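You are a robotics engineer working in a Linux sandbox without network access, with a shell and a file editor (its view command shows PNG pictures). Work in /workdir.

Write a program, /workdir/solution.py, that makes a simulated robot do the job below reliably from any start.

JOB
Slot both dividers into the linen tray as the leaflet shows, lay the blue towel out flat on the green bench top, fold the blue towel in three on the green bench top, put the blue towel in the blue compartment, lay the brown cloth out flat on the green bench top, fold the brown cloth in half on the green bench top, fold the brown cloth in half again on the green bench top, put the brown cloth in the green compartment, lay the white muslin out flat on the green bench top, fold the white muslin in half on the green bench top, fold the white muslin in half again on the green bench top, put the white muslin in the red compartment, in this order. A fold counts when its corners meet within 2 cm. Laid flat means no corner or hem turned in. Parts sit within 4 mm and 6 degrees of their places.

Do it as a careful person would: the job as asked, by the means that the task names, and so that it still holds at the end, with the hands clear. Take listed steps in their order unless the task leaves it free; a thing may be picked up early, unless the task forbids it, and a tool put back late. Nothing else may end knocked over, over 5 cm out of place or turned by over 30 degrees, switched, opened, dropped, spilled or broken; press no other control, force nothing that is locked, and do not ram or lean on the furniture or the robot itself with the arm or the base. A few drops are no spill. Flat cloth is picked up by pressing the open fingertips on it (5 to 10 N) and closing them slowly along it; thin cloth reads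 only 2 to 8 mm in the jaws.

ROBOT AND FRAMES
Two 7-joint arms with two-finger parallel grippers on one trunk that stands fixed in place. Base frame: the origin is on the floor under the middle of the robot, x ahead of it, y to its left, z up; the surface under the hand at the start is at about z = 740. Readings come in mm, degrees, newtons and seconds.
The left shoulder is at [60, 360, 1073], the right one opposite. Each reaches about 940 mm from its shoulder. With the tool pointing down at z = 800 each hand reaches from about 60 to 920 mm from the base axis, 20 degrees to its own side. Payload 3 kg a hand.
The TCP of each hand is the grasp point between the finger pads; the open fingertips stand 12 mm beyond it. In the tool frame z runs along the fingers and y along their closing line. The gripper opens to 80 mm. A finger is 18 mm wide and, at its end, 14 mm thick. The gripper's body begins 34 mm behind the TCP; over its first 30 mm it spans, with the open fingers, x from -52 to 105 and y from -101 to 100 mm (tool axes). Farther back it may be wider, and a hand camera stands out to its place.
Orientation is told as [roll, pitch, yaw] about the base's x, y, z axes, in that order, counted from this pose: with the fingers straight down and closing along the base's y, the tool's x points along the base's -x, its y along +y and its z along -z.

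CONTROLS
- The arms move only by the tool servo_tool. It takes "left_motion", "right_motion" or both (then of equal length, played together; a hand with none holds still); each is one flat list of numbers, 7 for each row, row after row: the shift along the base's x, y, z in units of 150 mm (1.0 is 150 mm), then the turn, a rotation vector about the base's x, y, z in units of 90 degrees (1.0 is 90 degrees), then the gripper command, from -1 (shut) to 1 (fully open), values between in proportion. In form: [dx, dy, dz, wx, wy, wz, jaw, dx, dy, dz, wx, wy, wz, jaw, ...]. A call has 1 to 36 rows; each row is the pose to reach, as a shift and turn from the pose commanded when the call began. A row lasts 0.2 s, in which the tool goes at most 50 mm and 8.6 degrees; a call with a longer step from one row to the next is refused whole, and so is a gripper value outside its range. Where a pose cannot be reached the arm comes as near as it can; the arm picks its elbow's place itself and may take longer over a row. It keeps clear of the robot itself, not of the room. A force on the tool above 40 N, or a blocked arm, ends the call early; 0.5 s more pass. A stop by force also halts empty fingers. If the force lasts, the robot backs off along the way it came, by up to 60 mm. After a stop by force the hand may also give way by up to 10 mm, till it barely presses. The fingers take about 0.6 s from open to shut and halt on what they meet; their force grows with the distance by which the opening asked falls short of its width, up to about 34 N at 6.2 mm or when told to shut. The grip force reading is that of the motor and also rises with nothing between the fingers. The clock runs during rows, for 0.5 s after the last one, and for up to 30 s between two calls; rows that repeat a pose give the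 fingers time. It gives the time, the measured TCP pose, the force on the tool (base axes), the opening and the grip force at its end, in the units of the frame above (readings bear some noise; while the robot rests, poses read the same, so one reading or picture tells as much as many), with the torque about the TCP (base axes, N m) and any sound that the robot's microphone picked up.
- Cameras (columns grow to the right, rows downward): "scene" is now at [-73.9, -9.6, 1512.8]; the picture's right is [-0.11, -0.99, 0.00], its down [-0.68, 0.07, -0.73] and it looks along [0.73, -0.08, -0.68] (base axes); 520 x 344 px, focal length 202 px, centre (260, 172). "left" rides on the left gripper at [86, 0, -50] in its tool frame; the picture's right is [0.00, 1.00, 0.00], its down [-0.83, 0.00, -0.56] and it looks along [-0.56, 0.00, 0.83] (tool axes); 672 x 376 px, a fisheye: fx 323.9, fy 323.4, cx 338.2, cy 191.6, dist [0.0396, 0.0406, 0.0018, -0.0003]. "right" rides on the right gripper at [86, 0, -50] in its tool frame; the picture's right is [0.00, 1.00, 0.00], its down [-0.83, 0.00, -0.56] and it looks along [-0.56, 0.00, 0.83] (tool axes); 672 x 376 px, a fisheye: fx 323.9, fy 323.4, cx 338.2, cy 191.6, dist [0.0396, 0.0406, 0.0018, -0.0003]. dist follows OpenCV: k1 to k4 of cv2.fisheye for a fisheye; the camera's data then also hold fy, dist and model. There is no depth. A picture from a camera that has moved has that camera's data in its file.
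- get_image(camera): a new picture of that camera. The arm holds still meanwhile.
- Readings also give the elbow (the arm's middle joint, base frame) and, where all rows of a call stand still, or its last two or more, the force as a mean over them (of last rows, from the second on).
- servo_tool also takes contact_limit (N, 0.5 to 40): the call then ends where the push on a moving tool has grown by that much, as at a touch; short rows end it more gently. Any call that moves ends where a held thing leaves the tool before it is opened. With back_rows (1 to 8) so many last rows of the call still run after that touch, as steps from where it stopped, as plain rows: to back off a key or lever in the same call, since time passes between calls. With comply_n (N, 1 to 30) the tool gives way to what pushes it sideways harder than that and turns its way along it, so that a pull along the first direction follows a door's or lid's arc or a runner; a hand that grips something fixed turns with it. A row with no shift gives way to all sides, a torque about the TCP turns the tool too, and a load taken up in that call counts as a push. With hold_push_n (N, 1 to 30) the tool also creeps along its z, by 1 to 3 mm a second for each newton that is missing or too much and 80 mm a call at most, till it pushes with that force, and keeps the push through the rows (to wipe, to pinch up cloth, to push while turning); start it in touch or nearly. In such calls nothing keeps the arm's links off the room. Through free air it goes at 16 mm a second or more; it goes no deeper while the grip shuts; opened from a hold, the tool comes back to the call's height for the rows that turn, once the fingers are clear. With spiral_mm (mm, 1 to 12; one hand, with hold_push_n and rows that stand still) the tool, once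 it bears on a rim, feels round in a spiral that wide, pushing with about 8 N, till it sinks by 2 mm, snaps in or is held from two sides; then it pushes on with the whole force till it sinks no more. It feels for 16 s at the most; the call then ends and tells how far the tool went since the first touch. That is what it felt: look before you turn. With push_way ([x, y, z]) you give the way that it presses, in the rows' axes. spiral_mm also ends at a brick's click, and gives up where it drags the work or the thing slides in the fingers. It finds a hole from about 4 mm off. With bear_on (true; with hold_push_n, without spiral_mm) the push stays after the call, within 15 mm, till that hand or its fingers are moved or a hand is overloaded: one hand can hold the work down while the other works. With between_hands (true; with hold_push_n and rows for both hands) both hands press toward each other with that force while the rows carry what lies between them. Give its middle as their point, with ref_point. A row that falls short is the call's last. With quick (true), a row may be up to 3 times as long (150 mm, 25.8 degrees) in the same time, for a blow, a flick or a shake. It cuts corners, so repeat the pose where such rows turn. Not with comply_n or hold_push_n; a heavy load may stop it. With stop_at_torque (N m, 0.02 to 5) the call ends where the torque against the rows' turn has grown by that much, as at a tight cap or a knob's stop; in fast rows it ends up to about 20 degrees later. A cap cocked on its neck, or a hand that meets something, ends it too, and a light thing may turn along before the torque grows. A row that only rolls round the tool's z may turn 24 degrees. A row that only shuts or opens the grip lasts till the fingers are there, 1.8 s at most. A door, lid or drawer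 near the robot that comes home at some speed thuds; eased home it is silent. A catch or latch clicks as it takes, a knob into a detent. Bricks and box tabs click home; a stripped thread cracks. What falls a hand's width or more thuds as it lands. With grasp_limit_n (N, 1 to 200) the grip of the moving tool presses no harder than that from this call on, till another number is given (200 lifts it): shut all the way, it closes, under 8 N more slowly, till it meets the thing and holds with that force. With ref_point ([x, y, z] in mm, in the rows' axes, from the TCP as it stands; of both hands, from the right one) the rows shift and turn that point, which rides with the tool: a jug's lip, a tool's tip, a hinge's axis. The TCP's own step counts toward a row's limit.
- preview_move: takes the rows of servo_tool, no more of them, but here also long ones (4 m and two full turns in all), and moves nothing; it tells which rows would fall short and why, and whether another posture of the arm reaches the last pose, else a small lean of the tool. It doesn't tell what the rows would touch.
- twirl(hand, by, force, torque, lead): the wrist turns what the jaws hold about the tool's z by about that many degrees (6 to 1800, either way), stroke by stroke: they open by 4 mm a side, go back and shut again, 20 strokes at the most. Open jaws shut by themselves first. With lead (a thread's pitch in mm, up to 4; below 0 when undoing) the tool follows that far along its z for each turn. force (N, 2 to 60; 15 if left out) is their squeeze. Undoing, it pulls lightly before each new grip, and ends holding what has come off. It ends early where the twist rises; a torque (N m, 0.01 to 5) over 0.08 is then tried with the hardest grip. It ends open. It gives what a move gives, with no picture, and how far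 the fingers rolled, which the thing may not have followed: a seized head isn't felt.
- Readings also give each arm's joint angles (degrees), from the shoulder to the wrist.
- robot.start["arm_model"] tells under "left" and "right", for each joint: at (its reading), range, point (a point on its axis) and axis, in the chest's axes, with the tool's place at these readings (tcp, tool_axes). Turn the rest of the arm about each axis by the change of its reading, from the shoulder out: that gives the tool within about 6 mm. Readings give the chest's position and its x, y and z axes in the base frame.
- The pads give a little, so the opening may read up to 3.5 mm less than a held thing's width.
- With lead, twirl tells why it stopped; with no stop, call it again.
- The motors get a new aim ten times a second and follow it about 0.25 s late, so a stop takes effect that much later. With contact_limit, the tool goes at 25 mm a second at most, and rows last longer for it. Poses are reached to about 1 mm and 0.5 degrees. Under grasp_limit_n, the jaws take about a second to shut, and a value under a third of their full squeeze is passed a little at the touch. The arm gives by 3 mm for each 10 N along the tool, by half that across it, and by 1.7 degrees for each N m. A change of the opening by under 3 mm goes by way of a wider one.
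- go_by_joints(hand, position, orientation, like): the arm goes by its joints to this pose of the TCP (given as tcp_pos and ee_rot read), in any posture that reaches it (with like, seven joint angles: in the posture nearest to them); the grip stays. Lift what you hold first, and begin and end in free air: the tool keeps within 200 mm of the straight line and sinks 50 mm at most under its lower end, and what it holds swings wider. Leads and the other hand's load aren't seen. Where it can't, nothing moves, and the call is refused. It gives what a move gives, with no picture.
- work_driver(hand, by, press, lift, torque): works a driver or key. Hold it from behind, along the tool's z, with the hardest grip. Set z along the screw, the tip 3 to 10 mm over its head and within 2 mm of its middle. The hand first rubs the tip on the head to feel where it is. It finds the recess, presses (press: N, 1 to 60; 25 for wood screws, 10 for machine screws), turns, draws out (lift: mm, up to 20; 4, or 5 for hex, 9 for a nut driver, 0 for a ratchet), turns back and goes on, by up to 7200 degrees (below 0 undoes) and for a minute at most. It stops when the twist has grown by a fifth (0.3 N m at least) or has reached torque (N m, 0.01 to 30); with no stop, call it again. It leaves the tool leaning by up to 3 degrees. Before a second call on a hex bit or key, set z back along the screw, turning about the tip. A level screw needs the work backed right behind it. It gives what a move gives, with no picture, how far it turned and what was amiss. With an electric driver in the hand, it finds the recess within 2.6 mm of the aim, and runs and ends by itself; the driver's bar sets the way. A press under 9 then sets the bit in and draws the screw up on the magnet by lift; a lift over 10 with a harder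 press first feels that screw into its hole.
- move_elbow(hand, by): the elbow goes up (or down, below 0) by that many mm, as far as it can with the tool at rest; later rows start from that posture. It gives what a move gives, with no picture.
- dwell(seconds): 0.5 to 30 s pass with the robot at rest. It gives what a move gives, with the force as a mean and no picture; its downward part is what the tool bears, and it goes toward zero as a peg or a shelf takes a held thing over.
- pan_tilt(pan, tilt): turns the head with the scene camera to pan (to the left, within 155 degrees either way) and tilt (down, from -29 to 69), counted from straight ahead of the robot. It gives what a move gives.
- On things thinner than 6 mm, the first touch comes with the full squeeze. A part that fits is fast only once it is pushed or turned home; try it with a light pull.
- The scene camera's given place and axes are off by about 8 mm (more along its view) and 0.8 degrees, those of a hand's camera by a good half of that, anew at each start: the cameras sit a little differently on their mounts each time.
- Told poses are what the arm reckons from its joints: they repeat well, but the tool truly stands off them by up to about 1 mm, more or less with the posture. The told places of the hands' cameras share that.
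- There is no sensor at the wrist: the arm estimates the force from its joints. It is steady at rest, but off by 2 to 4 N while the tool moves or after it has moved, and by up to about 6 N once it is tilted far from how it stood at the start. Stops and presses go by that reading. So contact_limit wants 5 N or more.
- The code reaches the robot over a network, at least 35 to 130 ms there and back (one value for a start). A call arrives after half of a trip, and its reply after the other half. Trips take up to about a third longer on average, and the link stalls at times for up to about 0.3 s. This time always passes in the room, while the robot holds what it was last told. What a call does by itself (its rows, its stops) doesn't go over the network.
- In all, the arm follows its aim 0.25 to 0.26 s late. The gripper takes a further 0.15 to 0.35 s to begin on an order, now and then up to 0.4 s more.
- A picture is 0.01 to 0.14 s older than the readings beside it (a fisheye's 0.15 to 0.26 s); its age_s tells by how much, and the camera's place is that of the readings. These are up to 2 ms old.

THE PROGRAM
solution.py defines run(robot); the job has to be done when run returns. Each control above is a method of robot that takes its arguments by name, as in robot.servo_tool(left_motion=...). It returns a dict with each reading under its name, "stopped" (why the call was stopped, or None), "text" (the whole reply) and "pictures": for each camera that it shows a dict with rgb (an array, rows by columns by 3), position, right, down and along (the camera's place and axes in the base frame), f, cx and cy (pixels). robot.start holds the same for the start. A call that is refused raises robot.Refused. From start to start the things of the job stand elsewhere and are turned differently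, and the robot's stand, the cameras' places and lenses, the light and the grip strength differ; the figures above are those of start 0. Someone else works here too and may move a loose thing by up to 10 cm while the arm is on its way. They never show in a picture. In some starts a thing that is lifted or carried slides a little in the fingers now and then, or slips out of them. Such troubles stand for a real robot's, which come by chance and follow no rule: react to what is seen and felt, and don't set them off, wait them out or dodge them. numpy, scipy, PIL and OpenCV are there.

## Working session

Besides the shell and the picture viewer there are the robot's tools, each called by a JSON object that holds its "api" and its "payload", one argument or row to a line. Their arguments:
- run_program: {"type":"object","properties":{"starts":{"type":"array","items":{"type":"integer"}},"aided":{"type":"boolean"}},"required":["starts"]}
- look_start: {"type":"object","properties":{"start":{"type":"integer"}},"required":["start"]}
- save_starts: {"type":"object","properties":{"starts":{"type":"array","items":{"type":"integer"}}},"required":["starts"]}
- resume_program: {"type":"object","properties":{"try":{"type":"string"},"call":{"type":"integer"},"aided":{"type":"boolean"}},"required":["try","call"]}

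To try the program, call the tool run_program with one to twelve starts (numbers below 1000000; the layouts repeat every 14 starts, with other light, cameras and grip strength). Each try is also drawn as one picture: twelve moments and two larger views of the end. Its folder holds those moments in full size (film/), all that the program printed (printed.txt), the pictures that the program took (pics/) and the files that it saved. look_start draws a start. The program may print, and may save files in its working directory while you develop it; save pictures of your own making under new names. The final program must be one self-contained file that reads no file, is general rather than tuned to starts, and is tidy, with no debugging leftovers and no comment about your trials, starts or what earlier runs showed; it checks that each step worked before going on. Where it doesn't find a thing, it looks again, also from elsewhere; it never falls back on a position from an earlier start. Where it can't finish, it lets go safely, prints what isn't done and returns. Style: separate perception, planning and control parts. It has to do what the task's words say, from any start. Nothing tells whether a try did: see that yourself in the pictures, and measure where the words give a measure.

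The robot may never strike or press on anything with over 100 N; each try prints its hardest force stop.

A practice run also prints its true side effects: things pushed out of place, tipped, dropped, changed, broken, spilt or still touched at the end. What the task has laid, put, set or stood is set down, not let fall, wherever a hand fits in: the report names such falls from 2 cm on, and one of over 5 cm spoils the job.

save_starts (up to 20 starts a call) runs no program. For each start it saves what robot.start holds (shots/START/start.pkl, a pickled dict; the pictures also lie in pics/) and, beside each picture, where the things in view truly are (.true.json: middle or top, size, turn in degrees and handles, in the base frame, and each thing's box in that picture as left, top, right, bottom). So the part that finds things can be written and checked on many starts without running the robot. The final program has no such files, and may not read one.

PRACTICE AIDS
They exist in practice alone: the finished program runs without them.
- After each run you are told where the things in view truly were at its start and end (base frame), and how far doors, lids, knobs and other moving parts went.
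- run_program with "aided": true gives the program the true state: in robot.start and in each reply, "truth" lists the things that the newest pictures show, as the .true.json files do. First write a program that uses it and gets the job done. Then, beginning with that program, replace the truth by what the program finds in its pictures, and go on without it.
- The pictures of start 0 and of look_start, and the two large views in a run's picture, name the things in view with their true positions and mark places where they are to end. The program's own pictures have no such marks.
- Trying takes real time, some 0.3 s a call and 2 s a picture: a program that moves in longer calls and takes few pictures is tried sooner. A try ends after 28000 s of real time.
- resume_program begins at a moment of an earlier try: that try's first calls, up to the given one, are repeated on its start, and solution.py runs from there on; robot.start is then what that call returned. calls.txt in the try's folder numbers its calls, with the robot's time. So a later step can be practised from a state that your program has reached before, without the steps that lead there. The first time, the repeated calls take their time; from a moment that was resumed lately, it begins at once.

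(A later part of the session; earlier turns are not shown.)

{"api": "run_program", "payload": {
  "starts": [0,1,2,3,4,8,9,10],
  "aided": true
}}

```text
start 0: the program ran to its end; ended at 118 s after 75 calls; force stops 0; side effects: none; picture: runs/038_start0/film.png
truly, at the start (base frame, mm): long divider middle [783.0, -336.0, 761.0], turned -92.0 degrees; short divider middle [917.0, -207.0, 761.0], turned 4.0 degrees; blue towel middle [682.0, -182.0, 758.0], its own corners [[754.0, -91.0, 752.0], [655.0, -137.0, 741.0], [665.0, -208.0, 794.0], [711.0, -249.0, 741.0]], 24% lying open; green bench top top [913.0, -195.0, 740.0], turned -90.0 degrees; blue compartment top [756.0, -666.0, 746.0], turned -90.0 degrees; brown cloth middle [751.0, 73.0, 757.0], its own corners [[823.0, 69.0, 741.0], [734.0, 164.0, 767.0], [641.0, 83.0, 741.0], [829.0, -28.0, 741.0]], 35% lying open; green compartment top [847.0, -483.0, 746.0], turned -90.0 degrees; white muslin middle [728.0, 319.0, 756.0], its own corners [[786.0, 326.0, 741.0], [716.0, 360.0, 741.0], [587.0, 330.0, 741.0], [787.0, 220.0, 741.0]], 38% lying open; red compartment top [664.0, -483.0, 746.0], turned -90.0 degrees; linen tray middle [756.0, -575.0, 760.0], turned -90.0 degrees; gift box left front ear middle [623.0, -359.0, 581.0], turned to -0.0 degrees (shut 90.0, open 0.0); gift box left side middle [623.0, -257.0, 581.0], turned to 0.0 degrees (shut 90.0, open 0.0)
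truly, at the end (base frame, mm): long divider middle [760.0, -577.0, 767.0], turned -90.0 degrees; short divider middle [761.0, -485.0, 767.0], turned 0.0 degrees; blue towel middle [682.0, -182.0, 758.0], its own corners [[754.0, -91.0, 752.0], [655.0, -137.0, 741.0], [665.0, -208.0, 794.0], [711.0, -249.0, 741.0]], 24% lying open; green bench top top [913.0, -195.0, 740.0], turned -90.0 degrees; blue compartment top [760.0, -668.0, 746.0], turned -90.0 degrees; brown cloth middle [751.0, 73.0, 757.0], its own corners [[823.0, 69.0, 741.0], [734.0, 164.0, 767.0], [641.0, 83.0, 741.0], [829.0, -28.0, 741.0]], 35% lying open; green compartment top [851.0, -485.0, 746.0], turned -90.0 degrees; white muslin middle [728.0, 319.0, 756.0], its own corners [[786.0, 326.0, 741.0], [716.0, 360.0, 741.0], [587.0, 330.0, 741.0], [787.0, 220.0, 741.0]], 38% lying open; red compartment top [668.0, -485.0, 746.0], turned -90.0 degrees; linen tray middle [760.0, -577.0, 760.0], turned -90.0 degrees
truly, parts that move: gift box left front ear turns from 90 (shut) to 0 (open) degrees: -0 at the start, -0 to -0 on the way, -0 at the end; gift box left side turns from 90 (shut) to 0 (open) degrees: 0 at the start, 0 to 0 on the way, 0 at the end; gift box left back ear turns from 90 (shut) to 0 (open) degrees: 0 at the start, 0 to 0 on the way, 0 at the end; gift box left lid wing turns from 90 (shut) to 0 (open) degrees: 0 at the start, 0 to 0 on the way, 0 at the end
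   38 s  Trying again: test drop.
   78 s  The long divider sits in its slots.
  114 s  The short divider sits in its slots.
The dividers are in their slots, and the three cloths lie folded in their compartments.

start 1: the program ran to its end; ended at 123 s after 75 calls; force stops 0; side effects: none; picture: runs/038_start1/film.png
truly, at the start (base frame, mm): long divider middle [767.0, -244.0, 761.0], turned -93.0 degrees; short divider middle [872.0, -72.0, 761.0], turned -10.0 degrees; blue towel middle [721.0, -78.0, 759.0], its own corners [[780.0, 25.0, 743.0], [694.0, -36.0, 741.0], [650.0, -92.0, 775.0], [830.0, -178.0, 741.0]], 29% lying open; blue compartment top [756.0, -566.0, 746.0], turned -90.0 degrees; brown cloth middle [740.0, 169.0, 757.0], its own corners [[821.0, 200.0, 741.0], [735.0, 267.0, 767.0], [635.0, 155.0, 741.0], [835.0, 87.0, 742.0]], 38% lying open; green compartment top [847.0, -383.0, 746.0], turned -90.0 degrees; white muslin middle [725.0, 428.0, 755.0], its own corners [[781.0, 446.0, 741.0], [722.0, 487.0, 752.0], [581.0, 422.0, 741.0], [795.0, 344.0, 741.0]], 37% lying open; red compartment top [664.0, -383.0, 746.0], turned -90.0 degrees; linen tray middle [756.0, -475.0, 760.0], turned -90.0 degrees; gift box left front ear middle [623.0, -259.0, 581.0], turned to -0.0 degrees (shut 90.0, open 0.0); gift box left lid wing middle [634.0, 46.0, 581.0], turned to 0.0 degrees (shut 90.0, open 0.0); gift box left side middle [623.0, -157.0, 581.0], turned to 0.0 degrees (shut 90.0, open 0.0)
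truly, at the end (base frame, mm): long divider middle [759.0, -478.0, 767.0], turned -90.0 degrees; short divider middle [759.0, -385.0, 767.0], turned 0.0 degrees; blue towel middle [721.0, -78.0, 759.0], its own corners [[780.0, 25.0, 743.0], [694.0, -36.0, 741.0], [650.0, -92.0, 775.0], [830.0, -178.0, 741.0]], 29% lying open; green bench top top [913.0, -95.0, 740.0], turned -90.0 degrees; blue compartment top [759.0, -569.0, 746.0], turned -90.0 degrees; brown cloth middle [740.0, 169.0, 757.0], its own corners [[821.0, 200.0, 741.0], [735.0, 267.0, 767.0], [635.0, 155.0, 741.0], [835.0, 87.0, 742.0]], 38% lying open; green compartment top [851.0, -386.0, 746.0], turned -90.0 degrees; white muslin middle [725.0, 428.0, 755.0], its own corners [[781.0, 446.0, 741.0], [722.0, 487.0, 752.0], [581.0, 422.0, 741.0], [795.0, 344.0, 741.0]], 37% lying open; red compartment top [668.0, -385.0, 746.0], turned -90.0 degrees; linen tray middle [759.0, -477.0, 760.0], turned -90.0 degrees
truly, parts that move: gift box left front ear turns from 90 (shut) to 0 (open) degrees: -0 at the start, -0 to -0 on the way, -0 at the end; gift box left lid wing turns from 90 (shut) to 0 (open) degrees: 0 at the start, 0 to 0 on the way, 0 at the end; gift box left side turns from 90 (shut) to 0 (open) degrees: 0 at the start, 0 to 0 on the way, 0 at the end; gift box left back ear turns from 90 (shut) to 0 (open) degrees: 0 at the start, 0 to 0 on the way, 0 at the end
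   57 s  The long divider sits in its slots.
   77 s  Trying again: test drop.
  120 s  The short divider sits in its slots.
The dividers are in their slots, and the three cloths lie folded in their compartments.

start 2: the program ran to its end; ended at 146 s after 92 calls; force stops 0; side effects: none; picture: runs/038_start2/film.png
truly, at the start (base frame, mm): long divider middle [787.0, -335.0, 761.0], turned -88.0 degrees; short divider middle [913.0, -191.0, 761.0], turned -23.0 degrees; blue towel middle [672.0, -175.0, 756.0], its own corners [[741.0, -86.0, 741.0], [646.0, -120.0, 741.0], [622.0, -197.0, 794.0], [769.0, -284.0, 741.0]], 28% lying open; green bench top top [913.0, -195.0, 740.0], turned -90.0 degrees; blue compartment top [756.0, -666.0, 746.0], turned -90.0 degrees; brown cloth middle [796.0, 91.0, 755.0], its own corners [[876.0, 143.0, 741.0], [755.0, 180.0, 768.0], [690.0, 69.0, 741.0], [893.0, -3.0, 742.0]], 38% lying open; green compartment top [847.0, -483.0, 746.0], turned -90.0 degrees; white muslin middle [714.0, 287.0, 755.0], its own corners [[792.0, 309.0, 741.0], [724.0, 347.0, 749.0], [572.0, 301.0, 741.0], [772.0, 172.0, 741.0]], 40% lying open; red compartment top [664.0, -483.0, 746.0], turned -90.0 degrees
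truly, at the end (base frame, mm): long divider middle [761.0, -580.0, 767.0], turned -90.0 degrees; short divider middle [761.0, -487.0, 767.0], turned 0.0 degrees; blue towel middle [672.0, -175.0, 756.0], its own corners [[741.0, -86.0, 741.0], [646.0, -120.0, 741.0], [622.0, -197.0, 794.0], [769.0, -284.0, 741.0]], 28% lying open; green bench top top [913.0, -195.0, 740.0], turned -90.0 degrees; blue compartment top [760.0, -671.0, 746.0], turned -90.0 degrees; brown cloth middle [796.0, 91.0, 755.0], its own corners [[876.0, 143.0, 741.0], [755.0, 180.0, 768.0], [690.0, 69.0, 741.0], [893.0, -3.0, 742.0]], 38% lying open; green compartment top [853.0, -488.0, 746.0], turned -90.0 degrees; white muslin middle [714.0, 287.0, 755.0], its own corners [[792.0, 309.0, 741.0], [724.0, 347.0, 749.0], [572.0, 301.0, 741.0], [772.0, 172.0, 741.0]], 40% lying open; red compartment top [670.0, -487.0, 746.0], turned -90.0 degrees; linen tray middle [761.0, -579.0, 760.0], turned -90.0 degrees
truly, parts that move: gift box left front ear turns from 90 (shut) to 0 (open) degrees: -0 at the start, -0 to -0 on the way, -0 at the end; gift box left side turns from 90 (shut) to 0 (open) degrees: 0 at the start, 0 to 0 on the way, 0 at the end; gift box left back ear turns from 90 (shut) to 0 (open) degrees: 0 at the start, 0 to 0 on the way, 0 at the end; gift box left lid wing turns from 90 (shut) to 0 (open) degrees: 0 at the start, 0 to 0 on the way, 0 at the end
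   38 s  Trying again: test drop.
  107 s  The long divider sits in its slots.
  144 s  The short divider sits in its slots.
The dividers are in their slots, and the three cloths lie folded in their compartments.

start 3: the program ran to its end; ended at 214 s after 126 calls; force stops 0; side effects: none; picture: runs/038_start3/film.png
truly, at the start (base frame, mm): long divider middle [763.0, -334.0, 761.0], turned -87.0 degrees; short divider middle [890.0, -216.0, 761.0], turned 27.0 degrees; blue towel middle [686.0, -165.0, 759.0], its own corners [[763.0, -83.0, 742.0], [663.0, -123.0, 741.0], [628.0, -143.0, 768.0], [775.0, -251.0, 741.0]], 24% lying open; green bench top top [913.0, -195.0, 740.0], turned -90.0 degrees; blue compartment top [756.0, -666.0, 746.0], turned -90.0 degrees; brown cloth middle [796.0, 91.0, 755.0], its own corners [[876.0, 143.0, 741.0], [755.0, 180.0, 768.0], [690.0, 69.0, 741.0], [893.0, -3.0, 742.0]], 38% lying open; green compartment top [847.0, -483.0, 746.0], turned -90.0 degrees; white muslin middle [714.0, 287.0, 755.0], its own corners [[792.0, 309.0, 741.0], [724.0, 347.0, 749.0], [572.0, 301.0, 741.0], [772.0, 172.0, 741.0]], 40% lying open; red compartment top [664.0, -483.0, 746.0], turned -90.0 degrees; linen tray middle [756.0, -575.0, 760.0], turned -90.0 degrees
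truly, at the end (base frame, mm): long divider middle [768.0, -578.0, 767.0], turned -90.0 degrees; short divider middle [768.0, -485.0, 767.0], turned 0.0 degrees; blue towel middle [686.0, -165.0, 759.0], its own corners [[763.0, -83.0, 742.0], [663.0, -123.0, 741.0], [628.0, -143.0, 768.0], [775.0, -251.0, 741.0]], 24% lying open; green bench top top [913.0, -195.0, 740.0], turned -90.0 degrees; blue compartment top [768.0, -669.0, 746.0], turned -90.0 degrees; brown cloth middle [796.0, 91.0, 755.0], its own corners [[876.0, 143.0, 741.0], [755.0, 180.0, 768.0], [690.0, 69.0, 741.0], [893.0, -3.0, 742.0]], 38% lying open; green compartment top [859.0, -486.0, 746.0], turned -90.0 degrees; white muslin middle [714.0, 287.0, 755.0], its own corners [[792.0, 309.0, 741.0], [724.0, 347.0, 749.0], [572.0, 301.0, 741.0], [772.0, 172.0, 741.0]], 40% lying open; red compartment top [676.0, -486.0, 746.0], turned -90.0 degrees; linen tray middle [768.0, -578.0, 760.0], turned -90.0 degrees
truly, parts that move: gift box left front ear turns from 90 (shut) to 0 (open) degrees: -0 at the start, -0 to -0 on the way, -0 at the end; gift box left side turns from 90 (shut) to 0 (open) degrees: 0 at the start, 0 to 0 on the way, 0 at the end; gift box left back ear turns from 90 (shut) to 0 (open) degrees: 0 at the start, 0 to 0 on the way, 0 at the end; gift box left lid wing turns from 90 (shut) to 0 (open) degrees: 0 at the start, 0 to 0 on the way, 0 at the end
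   54 s  Trying again: the long divider did not find its slots.
   98 s  The long divider sits in its slots.
  116 s  Trying again: test drop.
  173 s  The short divider had fallen over, and is stood up.
  211 s  The short divider sits in its slots.
The dividers are in their slots, and the three cloths lie folded in their compartments.

start 4: the program ran to its end; ended at 239 s after 154 calls; force stops 0; side effects: none; picture: runs/038_start4/film.png
truly, at the start (base frame, mm): long divider middle [781.0, -344.0, 761.0], turned -96.0 degrees; short divider middle [909.0, -158.0, 761.0], turned 16.0 degrees; blue towel middle [677.0, -174.0, 758.0], its own corners [[745.0, -74.0, 741.0], [649.0, -130.0, 741.0], [614.0, -191.0, 782.0], [779.0, -253.0, 741.0]], 27% lying open; green bench top top [913.0, -195.0, 740.0], turned -90.0 degrees; blue compartment top [756.0, -666.0, 746.0], turned -90.0 degrees; brown cloth middle [820.0, 72.0, 756.0], its own corners [[867.0, 102.0, 741.0], [813.0, 166.0, 772.0], [714.0, 77.0, 741.0], [894.0, -38.0, 742.0]], 35% lying open; green compartment top [847.0, -483.0, 746.0], turned -90.0 degrees; white muslin middle [707.0, 315.0, 755.0], its own corners [[767.0, 330.0, 741.0], [709.0, 364.0, 742.0], [562.0, 316.0, 741.0], [773.0, 213.0, 741.0]], 40% lying open; red compartment top [664.0, -483.0, 746.0], turned -90.0 degrees; linen tray middle [756.0, -575.0, 760.0], turned -90.0 degrees
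truly, at the end (base frame, mm): long divider middle [766.0, -579.0, 767.0], turned -89.0 degrees; short divider middle [764.0, -486.0, 767.0], turned 1.0 degrees; blue towel middle [677.0, -174.0, 758.0], its own corners [[745.0, -74.0, 741.0], [649.0, -130.0, 741.0], [614.0, -191.0, 782.0], [779.0, -253.0, 741.0]], 27% lying open; green bench top top [913.0, -195.0, 740.0], turned -90.0 degrees; blue compartment top [766.0, -670.0, 746.0], turned -89.0 degrees; brown cloth middle [820.0, 72.0, 756.0], its own corners [[867.0, 102.0, 741.0], [813.0, 166.0, 772.0], [714.0, 77.0, 741.0], [894.0, -38.0, 742.0]], 35% lying open; green compartment top [856.0, -486.0, 746.0], turned -89.0 degrees; white muslin middle [707.0, 315.0, 755.0], its own corners [[767.0, 330.0, 741.0], [709.0, 364.0, 742.0], [562.0, 316.0, 741.0], [773.0, 213.0, 741.0]], 40% lying open; red compartment top [673.0, -488.0, 746.0], turned -89.0 degrees; linen tray middle [765.0, -579.0, 760.0], turned -89.0 degrees
truly, parts that move: gift box left front ear turns from 90 (shut) to 0 (open) degrees: -0 at the start, -0 to -0 on the way, -0 at the end; gift box left side turns from 90 (shut) to 0 (open) degrees: 0 at the start, 0 to 0 on the way, 0 at the end; gift box left back ear turns from 90 (shut) to 0 (open) degrees: 0 at the start, 0 to 0 on the way, 0 at the end; gift box left lid wing turns from 90 (shut) to 0 (open) degrees: 0 at the start, 0 to 0 on the way, 0 at the end
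   52 s  Trying again: the long divider did not find its slots.
   93 s  The long divider sits in its slots.
  113 s  Trying again: test drop.
  132 s  Trying again: the short divider is no longer where it was.
  152 s  Trying again: the short divider is no longer where it was.
  171 s  Trying again: the short divider is no longer where it was.
  237 s  The short divider sits in its slots.
The dividers are in their slots, and the three cloths lie folded in their compartments.

start 8: the program ran to its end; ended at 310 s after 172 calls; force stops 0; side effects: none; picture: runs/038_start8/film.png
truly, at the start (base frame, mm): long divider middle [761.0, -332.0, 761.0], turned -88.0 degrees; short divider middle [917.0, -175.0, 761.0], turned 28.0 degrees; blue towel middle [694.0, -177.0, 758.0], its own corners [[747.0, -75.0, 741.0], [673.0, -130.0, 741.0], [632.0, -197.0, 789.0], [798.0, -273.0, 741.0]], 28% lying open; green bench top top [913.0, -195.0, 740.0], turned -90.0 degrees; blue compartment top [756.0, -666.0, 746.0], turned -90.0 degrees; brown cloth middle [776.0, 62.0, 757.0], its own corners [[840.0, 96.0, 741.0], [747.0, 164.0, 768.0], [677.0, 61.0, 745.0], [831.0, -22.0, 741.0]], 34% lying open; green compartment top [847.0, -483.0, 746.0], turned -90.0 degrees; white muslin middle [748.0, 314.0, 758.0], its own corners [[812.0, 323.0, 741.0], [754.0, 369.0, 742.0], [640.0, 316.0, 742.0], [814.0, 223.0, 741.0]], 30% lying open; red compartment top [664.0, -483.0, 746.0], turned -90.0 degrees
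truly, at the end (base frame, mm): long divider middle [788.0, -589.0, 767.0], turned -90.0 degrees; short divider middle [788.0, -496.0, 767.0], turned 180.0 degrees; blue towel middle [694.0, -177.0, 758.0], its own corners [[747.0, -75.0, 741.0], [673.0, -130.0, 741.0], [632.0, -197.0, 789.0], [798.0, -273.0, 741.0]], 28% lying open; green bench top top [913.0, -195.0, 740.0], turned -90.0 degrees; blue compartment top [787.0, -680.0, 746.0], turned -90.0 degrees; brown cloth middle [776.0, 62.0, 757.0], its own corners [[840.0, 96.0, 741.0], [747.0, 164.0, 768.0], [677.0, 61.0, 745.0], [831.0, -22.0, 741.0]], 34% lying open; green compartment top [879.0, -497.0, 746.0], turned -90.0 degrees; white muslin middle [748.0, 314.0, 758.0], its own corners [[812.0, 323.0, 741.0], [754.0, 369.0, 742.0], [640.0, 316.0, 742.0], [814.0, 223.0, 741.0]], 30% lying open; red compartment top [696.0, -497.0, 746.0], turned -90.0 degrees; linen tray middle [787.0, -588.0, 760.0], turned -90.0 degrees
truly, parts that move: gift box left front ear turns from 90 (shut) to 0 (open) degrees: -0 at the start, -0 to -0 on the way, -0 at the end; gift box left side turns from 90 (shut) to 0 (open) degrees: 0 at the start, 0 to 0 on the way, 0 at the end; gift box left back ear turns from 90 (shut) to 0 (open) degrees: 0 at the start, 0 to 0 on the way, 0 at the end; gift box left lid wing turns from 90 (shut) to 0 (open) degrees: 0 at the start, 0 to 0 on the way, 0 at the end
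   38 s  Trying again: test drop.
  100 s  Trying again: the long divider did not find its slots.
  140 s  Trying again: the long divider did not find its slots.
  180 s  Trying again: the long divider did not find its slots.
  222 s  The long divider sits in its slots.
  260 s  Trying again: the short divider did not find its slots.
  306 s  The short divider sits in its slots.
The dividers are in their slots, and the three cloths lie folded in their compartments.

start 9: the program ran to its end; ended at 321 s after 210 calls; force stops 0; side effects: none; picture: runs/038_start9/film.png
truly, at the start (base frame, mm): long divider middle [749.0, -235.0, 761.0], turned -92.0 degrees; short divider middle [856.0, -101.0, 761.0], turned -23.0 degrees; blue towel middle [726.0, -78.0, 758.0], its own corners [[799.0, 28.0, 749.0], [699.0, -31.0, 741.0], [679.0, -116.0, 788.0], [784.0, -156.0, 741.0]], 29% lying open; green bench top top [913.0, -95.0, 740.0], turned -90.0 degrees; blue compartment top [756.0, -566.0, 746.0], turned -90.0 degrees; brown cloth middle [770.0, 180.0, 758.0], its own corners [[854.0, 245.0, 745.0], [758.0, 256.0, 773.0], [723.0, 196.0, 741.0], [852.0, 79.0, 741.0]], 31% lying open; green compartment top [847.0, -383.0, 746.0], turned -90.0 degrees; white muslin middle [719.0, 424.0, 755.0], its own corners [[772.0, 436.0, 741.0], [704.0, 466.0, 752.0], [572.0, 409.0, 744.0], [797.0, 357.0, 741.0]], 37% lying open; red compartment top [664.0, -383.0, 746.0], turned -90.0 degrees; linen tray middle [756.0, -475.0, 760.0], turned -90.0 degrees
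truly, at the end (base frame, mm): long divider middle [764.0, -474.0, 767.0], turned -90.0 degrees; short divider middle [546.0, -57.0, 748.0], turned -42.0 degrees; blue towel middle [643.0, -70.0, 753.0], its own corners [[820.0, -41.0, 741.0], [683.0, -24.0, 741.0], [573.0, -129.0, 747.0], [527.0, -122.0, 747.0]], 26% lying open; green bench top top [913.0, -95.0, 740.0], turned -90.0 degrees; blue compartment top [765.0, -566.0, 746.0], turned -90.0 degrees; brown cloth middle [770.0, 180.0, 758.0], its own corners [[854.0, 245.0, 745.0], [758.0, 256.0, 773.0], [723.0, 196.0, 741.0], [852.0, 79.0, 741.0]], 31% lying open; green compartment top [857.0, -383.0, 746.0], turned -90.0 degrees; white muslin middle [719.0, 424.0, 755.0], its own corners [[772.0, 436.0, 741.0], [704.0, 466.0, 752.0], [572.0, 409.0, 744.0], [797.0, 357.0, 741.0]], 37% lying open; red compartment top [674.0, -383.0, 746.0], turned -90.0 degrees; linen tray middle [765.0, -475.0, 760.0], turned -90.0 degrees
truly, parts that move: gift box left front ear turns from 90 (shut) to 0 (open) degrees: -0 at the start, -0 to -0 on the way, -0 at the end; gift box left side turns from 90 (shut) to 0 (open) degrees: 0 at the start, 0 to 0 on the way, 0 at the end; gift box left back ear turns from 90 (shut) to 0 (open) degrees: 0 at the start, 0 to 0 on the way, 0 at the end; gift box left lid wing turns from 90 (shut) to 0 (open) degrees: 0 at the start, 0 to 0 on the way, 0 at the end
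   56 s  The long divider sits in its slots.
   76 s  Trying again: test drop.
  142 s  Trying again: the fingers missed the short divider at the bench's edge.
  163 s  Trying again: the short divider is no longer where it was.
  183 s  Trying again: the short divider is no longer where it was.
  212 s  Trying again: the short divider is not to be seen.
  237 s  Trying again: the short divider is no longer where it was.
  257 s  Trying again: the short divider is no longer where it was.
  276 s  Trying again: the short divider is no longer where it was.
  296 s  Trying again: the short divider is no longer where it was.
Could not slot in the short divider: the short divider is no longer where it was.
Not done: slot in the short divider; lay out, fold and put away the blue towel; lay out, fold and put away the brown cloth; lay out, fold and put away the white muslin

start 10: the program ran to its end; ended at 172 s after 106 calls; force stops 0; side effects: none; picture: runs/038_start10/film.png
truly, at the start (base frame, mm): long divider middle [739.0, -344.0, 761.0], turned -87.0 degrees; short divider middle [907.0, -209.0, 761.0], turned 9.0 degrees; blue towel middle [645.0, -164.0, 758.0], its own corners [[707.0, -63.0, 742.0], [617.0, -109.0, 741.0], [588.0, -194.0, 785.0], [688.0, -234.0, 741.0]], 26% lying open; green bench top top [913.0, -195.0, 740.0], turned -90.0 degrees; blue compartment top [756.0, -666.0, 746.0], turned -90.0 degrees; brown cloth middle [732.0, 77.0, 756.0], its own corners [[802.0, 107.0, 741.0], [715.0, 141.0, 772.0], [626.0, 65.0, 741.0], [825.0, -15.0, 742.0]], 34% lying open; green compartment top [847.0, -483.0, 746.0], turned -90.0 degrees; white muslin middle [708.0, 318.0, 756.0], its own corners [[767.0, 334.0,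 741.0], [712.0, 359.0, 741.0], [592.0, 333.0, 742.0], [772.0, 222.0, 741.0]], 33% lying open; red compartment top [664.0, -483.0, 746.0], turned -90.0 degrees
truly, at the end (base frame, mm): long divider middle [761.0, -579.0, 767.0], turned 90.0 degrees; short divider middle [761.0, -486.0, 767.0], turned 0.0 degrees; blue towel middle [644.0, -164.0, 757.0], its own corners [[707.0, -63.0, 742.0], [617.0, -109.0, 741.0], [577.0, -191.0, 774.0], [688.0, -235.0, 741.0]], 27% lying open; green bench top top [913.0, -195.0, 740.0], turned -90.0 degrees; blue compartment top [761.0, -670.0, 746.0], turned -90.0 degrees; brown cloth middle [732.0, 77.0, 756.0], its own corners [[802.0, 107.0, 741.0], [715.0, 141.0, 772.0], [626.0, 65.0, 741.0], [825.0, -15.0, 742.0]], 34% lying open; green compartment top [852.0, -487.0, 746.0], turned -90.0 degrees; white muslin middle [708.0, 318.0, 756.0], its own corners [[767.0, 334.0, 741.0], [712.0, 359.0, 741.0], [592.0, 333.0, 742.0], [772.0, 222.0, 741.0]], 33% lying open; red compartment top [669.0, -487.0, 746.0], turned -90.0 degrees; linen tray middle [761.0, -579.0, 760.0], turned -90.0 degrees
truly, parts that move: gift box left front ear turns from 90 (shut) to 0 (open) degrees: -0 at the start, -0 to -0 on the way, -0 at the end; gift box left side turns from 90 (shut) to 0 (open) degrees: 0 at the start, 0 to 0 on the way, 0 at the end; gift box left back ear turns from 90 (shut) to 0 (open) degrees: 0 at the start, 0 to 0 on the way, 0 at the end; gift box left lid wing turns from 90 (shut) to 0 (open) degrees: 0 at the start, 0 to 0 on the way, 0 at the end
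   39 s  Trying again: test drop.
   99 s  The long divider had fallen over, and is stood up.
  132 s  The long divider sits in its slots.
  169 s  The short divider sits in its slots.
The dividers are in their slots, and the three cloths lie folded in their compartments.
```

```bash
cd /workdir; ls dev; wc -l dev/p*.py; cat dev/build.sh
```

```text
base0.py
build.sh
bycall.py
ds.py
e_a.py
e_cal.py
e_dev.py
e_div.py
e_f.py
e_g.py
e_h.py
e_i.py
e_j.py
e_k.py
e_lib.py
e_m.py
e_n.py
e_p.py
e_sq.py
ed.py
final_036.py
harness.py
kinks.py
lg.sh
mkcal.py
mkds.py
mont.py
off.py
offcal.py
p0_head.py
p1_geom.py
p2a_view.py
p2b_tray.py
p2c_cloth.py
p2d_panel.py
p3a_pose.py
p3b_cloth.py
p3c_fold.py
p3d_fallen.py
p4a_arms.py
p4b_handling.py
p5a_job.py
p5b_cloth.py
pk.sh
seq.py
sm.sh
smoke.py
solution_035.py
t_back.py
t_back2.py
t_cal.py
t_cal2.py
t_cal3.py
t_cf.py
t_chk.py
t_chk2.py
t_chk3.py
t_col.py
t_div.py
t_div2.py
t_ear.py
t_f1.py
t_fine.py
t_flat.py
t_fold.py
t_fv.py
t_ly.py
t_neat.py
t_over.py
t_pair.py
t_pair2.py
t_seg.py
t_sit.py
t_st.py
t_tip.py
t_tray.py
tl.py
    78 dev/p0_head.py
    68 dev/p1_geom.py
   201 dev/p2a_view.py
   242 dev/p2b_tray.py
   177 dev/p2c_cloth.py
   142 dev/p2d_panel.py
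   214 dev/p3a_pose.py
   219 dev/p3b_cloth.py
   190 dev/p3c_fold.py
    57 dev/p3d_fallen.py
   168 dev/p4a_arms.py
   115 dev/p4b_handling.py
   244 dev/p5a_job.py
   489 dev/p5b_cloth.py
  2604 total
#!/bin/bash
# build.sh EXPERIMENT.py  -> development build;  build.sh final -> clean file
cd /workdir/dev
if [ "$1" = final ]; then cat p[0-9]*.py | grep -v '# DEV$' > ../solution.py
else (cat p[0-9]*.py | sed 's/^def run(robot)/def main(robot)/'; cat harness.py; cat "$@" </dev/null) > ../solution.py; fi
python3 -m py_compile ../solution.py && wc -l ../solution.py
```

```bash
cd /workdir; cat dev/p5a_job.py
```

```text
# ----------------------------------------------------------------------------------------------
# The job
# ----------------------------------------------------------------------------------------------

class Workplace:
    """The robot, and where the bench and the tray stand."""

    def __init__(self, robot):
        self.arms = Arms(robot)
        self.eyes = Eyes(robot, self.arms)
        self.tray = self.bench = self.clear_spot = None

    def survey(self):
        """Find the bench and the tray, and learn how the cameras sit on the hands."""
        for x, aside, tilt in ((600, 0, 20), (520, 120, 28), (600, -120, 20)):
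            first = self.eyes.views_from({"left": camera_pose((x, 200 + aside, 1200), 0, tilt),
                                          "right": camera_pose((x, -400 - aside, 1200), 0, tilt)})
            for hand, view in first.items():
                self.eyes.cameras[hand].learn_cast(view)
            tray, bench = spot_tray(first["right"]), spot_bench(first["left"])
            if tray and bench:
                break
        else:
            raise GiveUp("the tray or the bench is not to be seen")
        views = list(first.values())
        for poses in survey_poses(tray, bench):
            views += self.eyes.views_from(poses).values()
        self.tray, self.bench, error = calibrate(views, list(self.eyes.cameras.values()), tray, bench)
        log("survey", self.tray, self.bench, error, [c.mount for c in self.eyes.cameras.values()])  # DEV
        __import__("pickle").dump((self.tray.__dict__, self.bench.__dict__, {h: c.__dict__ for h, c in self.eyes.cameras.items()}), open("cal.pkl", "wb"))  # DEV
        if error > 1.0:
            raise Setback("the views of the tray do not agree")
        self.arms.travel({"left": waiting_pose("left")})

    def report(self, news):
        print(f"{self.arms.clock:5.0f} s  {news}")

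    def persist(self, step, tries, recover=None):
        """Run a step till it meets no setback; the last try's setback is passed on."""
        for _ in range(tries - 1):
            try:
                return step()
            except Setback as setback:
                log("SETBACK", setback)  # DEV
                self.report(f"Trying again: {setback}.")
                self.arms.let_go()
                if recover:
                    recover()
        return step()

    def view_from(self, pose):
        return self.eyes.views_from({"right": pose})["right"]

    def look_at_tray(self, pose):
        """Bring the tray's frame up to date, and give the view."""
        view = self.view_from(pose)
        tray = find_tray(view, self.tray)
        if tray is None:
            wide = self.view_from(camera_pose(at_height(self.tray.origin, BENCH_Z + 430), 180.0, 5.0))
            self.tray = find_tray(wide, self.tray) or self.tray
            view = self.view_from(pose)
            tray = find_tray(view, self.tray)
        self.tray = tray or self.tray
        log("tray", self.tray, truth("linen tray"))  # DEV
        return view

    def look_into_tray(self, local):
        """Like look_at_tray, from above a place in the tray's frame."""
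        return self.look_at_tray(camera_pose(at_height(self.tray.world(local), BENCH_Z + 330), -90.0, 3.0))


class DividerWork:
    """Takes one divider from the bench and slots it into the tray."""
    CARRYING_Z = BENCH_Z + 130

    def __init__(self, place, divider):
        self.place, self.arms, self.divider = place, place.arms, divider
        self.handled, self.heights = False, itertools.cycle((240, 275))

    def run(self):
        self.place.persist(self.try_once, 10)
        self.place.report(f"The {self.divider.name} sits in its slots.")

    def try_once(self):
        place, divider = self.place, self.divider
        if self.handled:
            view = place.look_at_tray(pose_beside(place.tray))
            if sits_in_slots(view, divider, place.tray):
                return
            if stands_over_slots(view, divider, place.tray):
                self.rescue(divider_place(divider, place.tray))
        rough = self.search()
        place.look_at_tray(pose_above(place.tray.world(divider.place), 240, divider))
        frame = self.find_standing(rough)
        if frame is None and self.handled:
            self.rescue(rough)
            frame = self.find_standing(self.search())
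        if frame is None:
            raise Setback(f"the {divider.name} does not stand")
        place.clear_spot = place.clear_spot or frame
        self.handled = True
        self.insert(frame, self.take(divider_grasp(divider, frame)))
        if not sits_in_slots(place.look_at_tray(pose_beside(place.tray)), divider, place.tray):
            raise Setback(f"the {divider.name} does not sit in its slots")
        log("SEATED", truth(divider.name))  # DEV

    def search(self):
        """Where the divider roughly is, standing or lying."""
        place, divider = self.place, self.divider
        for local in ((30 + divider.turn, 300), (0, 30), (100, 500), (-50, 330), (100, 700), (0, -200)):
            view = place.view_from(pose_above(place.tray.world(local), 380, divider))
            rough = (spot_divider(view, divider, place.tray, place.bench)
                     or self.handled and (self.spot_fallen(view, True) or self.spot_fallen(view, False)))
            log("rough", rough)  # DEV
            if rough:
                return rough
        raise Setback(f"the {divider.name} is not to be seen")

    def find_standing(self, rough):
        place = self.place
        view = place.view_from(pose_above(rough.origin, next(self.heights), self.divider))
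        frame = find_divider(view, self.divider, place.tray, place.bench)
        log("fine", frame, truth(self.divider.name))  # DEV
        return frame

    def spot_fallen(self, view, lying):
        frame = spot_fallen_divider(view, self.divider, self.place.tray, self.place.bench, lying)
        log("fallen", lying, frame, truth(self.divider.name))  # DEV
        return frame

    def take(self, grasp):
        if grasp is None:
            raise GiveUp(f"the {self.divider.name} is out of reach")
        above = grasp.but(position=grasp.position - 50 * grasp.axes[:, 2])
        self.arms.travel({"right": above}, BENCH_Z + 100)
        if self.arms.follow({"right": [grasp]}, GENTLE, settle=1, contact_limit=15):
            raise Setback(f"the fingers came down on something beside the {self.divider.name}")
        self.arms.shut(["right"])
        if not 6 < self.arms.width("right") < 13:
            raise Setback(f"the fingers missed the {self.divider.name}")
        return grasp.but(opening=0.0)

    def insert(self, frame, grasp):
        arms, tray = self.arms, self.place.tray
        seat = moved_with(grasp, frame, divider_place(self.divider, tray), TRAY_FLOOR_Z - BENCH_Z)
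        over, *entering = insertion_path(self.divider, seat, tray)
        lifted = grasp.but(position=grasp.position - 20 * grasp.axes[:, 2]).at_z(self.CARRYING_Z)
        arms.go({"right": [lifted, over.at_z(self.CARRYING_Z), over]}, settle=1)
        arms.follow({"right": entering}, CREEP, settle=1, contact_limit=14)
        log("entered", arms.pose["right"].position - entering[-1].position)  # DEV
        arms.follow({"right": [entering[-1].at_z(seat.position[2] - 8)]}, SLOW, contact_limit=8)
        log("sunk", arms.pose["right"].position - seat.position)  # DEV
        if arms.width("right") < 6:
            raise Setback(f"the {self.divider.name} slipped from the fingers")
        if arms.pose["right"].position[2] > seat.position[2] + 9:
            self.put_back(frame, grasp)
            raise Setback(f"the {self.divider.name} did not find its slots")
        arms.set_openings({"right": [36.0]})
        arms.go({"right": [arms.pose["right"].shifted(up=60)]})

    def rescue(self, rough):
        """Stand the divider on the bench again, whether it has fallen over or is askew in the tray."""
        place, divider = self.place, self.divider
        for _ in range(4):
            yaw = jaw_yaw("right", rough.origin, rough.yaw + 90.0, 90.0)
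            view = place.view_from(camera_pose(at_height(rough.origin, BENCH_Z + 320), yaw, 3.0))
            frame = self.spot_fallen(view, True)
            if frame is None:
                return self.take_out(self.spot_fallen(view, False) or rough)
            grasp = lying_grasp(divider, frame, place.tray)
            if grasp:
                return self.stand_up(frame, grasp)
            path = freeing_path(divider, frame, place.tray)
            if path is None:
                break
            Handling(self.arms).slide("right", *path)
            rough = Frame(path[-1].xy, frame.yaw)
        raise Setback(f"the {divider.name} lies where it cannot be taken")

    def take_out(self, frame):
        """Put a divider back that is upright in the tray, at whatever height it has come to rest."""
        arms, grasp = self.arms, divider_grasp(self.divider, frame)
        if grasp is None or np.abs(self.place.tray.local(frame.origin)).max() > TRAY_HALF + 30:
            raise Setback(f"the {self.divider.name} is no longer where it was")
        Handling(arms).feel_down("right", grasp.shifted(up=14), 50.0)
        arms.go({"right": [arms.pose["right"].shifted(up=1.5)]})
        arms.shut(["right"])
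        if not 6 < arms.width("right") < 25:
            raise Setback(f"the fingers missed the {self.divider.name} in the tray")
        self.put_back(frame, grasp)
        arms.let_go()

    def put_back(self, frame, grasp):
        """Stand the divider where the long one stood; pressing it down also levels it."""
        arms = self.arms
        back = drawn_into_reach("right", moved_with(grasp, frame, self.place.clear_spot))
        arms.go({"right": [arms.pose["right"].at_z(self.CARRYING_Z), back.at_z(self.CARRYING_Z), back.shifted(up=35)]})
        arms.follow({"right": [back.shifted(up=-20)]}, SLOW, contact_limit=18)

    def stand_up(self, lying, grasp):
        """Stand a fallen divider up. Its faces can be taken only where it juts over the bench's edge."""
        arms, frame = self.arms, self.lay_at_edge(lying, grasp)
        grasp, standing = overhang_grasp(self.divider, frame)
        before = grasp.but(position=grasp.position - 40 * grasp.axes[:, 2])
        arms.travel({"right": before.shifted(up=90)})
        arms.go({"right": [before, grasp]}, GENTLE, settle=1)
        arms.follow({"right": [grasp.but(opening=0.0)]}, settle=2, grasp_limit_n=12)
        arms.follow({"right": [grasp.shifted((3.0, 0.0), up=18).but(opening=0.0)]}, CREEP)
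        arms.follow({"right": [arms.pose["right"]]}, grasp_limit_n=200)
        arms.shut(["right"])
        peek(arms, ["right"], "regrasp"); scene(self.place, self.divider.name, "regrasp")  # DEV
        if not 6 < arms.width("right") < 25:
            Handling(arms).leave_edge(["right"])
            raise Setback(f"the fingers missed the {self.divider.name} at the bench's edge")
        arms.go({"right": [standing.shifted((90.0, 0.0)).at_z(self.CARRYING_Z)]}, GENTLE)
        self.put_back(frame, standing)
        arms.let_go()
        self.place.report(f"The {self.divider.name} had fallen over, and is stood up.")

    def lay_at_edge(self, frame, grasp):
        """Take a lying divider by its long edges, and lay it over the bench's edge. Gives its frame there."""
        arms, goal = self.arms, overhanging_place(self.place.bench)
        arms.travel({"right": grasp.shifted(up=90)})
        arms.go({"right": [grasp.shifted(up=50)]}, GENTLE)
        self.touch_down(grasp)
        arms.shut(["right"])
        if abs(arms.width("right") - DIVIDER_HEIGHT) > 5:
            raise Setback(f"the fingers missed the lying {self.divider.name}")
        laid = moved_with(grasp, frame, goal)
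        inside = laid.shifted((25.0, 0.0))
        arms.go({"right": [arms.pose["right"].at_z(self.CARRYING_Z), inside.shifted((60.0, 0.0)).at_z(self.CARRYING_Z),
                           inside.shifted(up=45), laid.shifted(up=12)]}, STEADY)
        self.touch_down(laid)
        arms.set_openings({"right": [62.0]})
        arms.go({"right": [arms.pose["right"].shifted(up=70)]})
        scene(self.place, self.divider.name, "laid at edge")  # DEV
        return goal

    def touch_down(self, pose):
        """Sink till the hand touches, and ease off, so that the fingers can move."""
        self.arms.follow({"right": [pose.shifted(up=-4)]}, SLOW, contact_limit=7)
        self.arms.go({"right": [self.arms.pose["right"].shifted(up=1.5)]})
```

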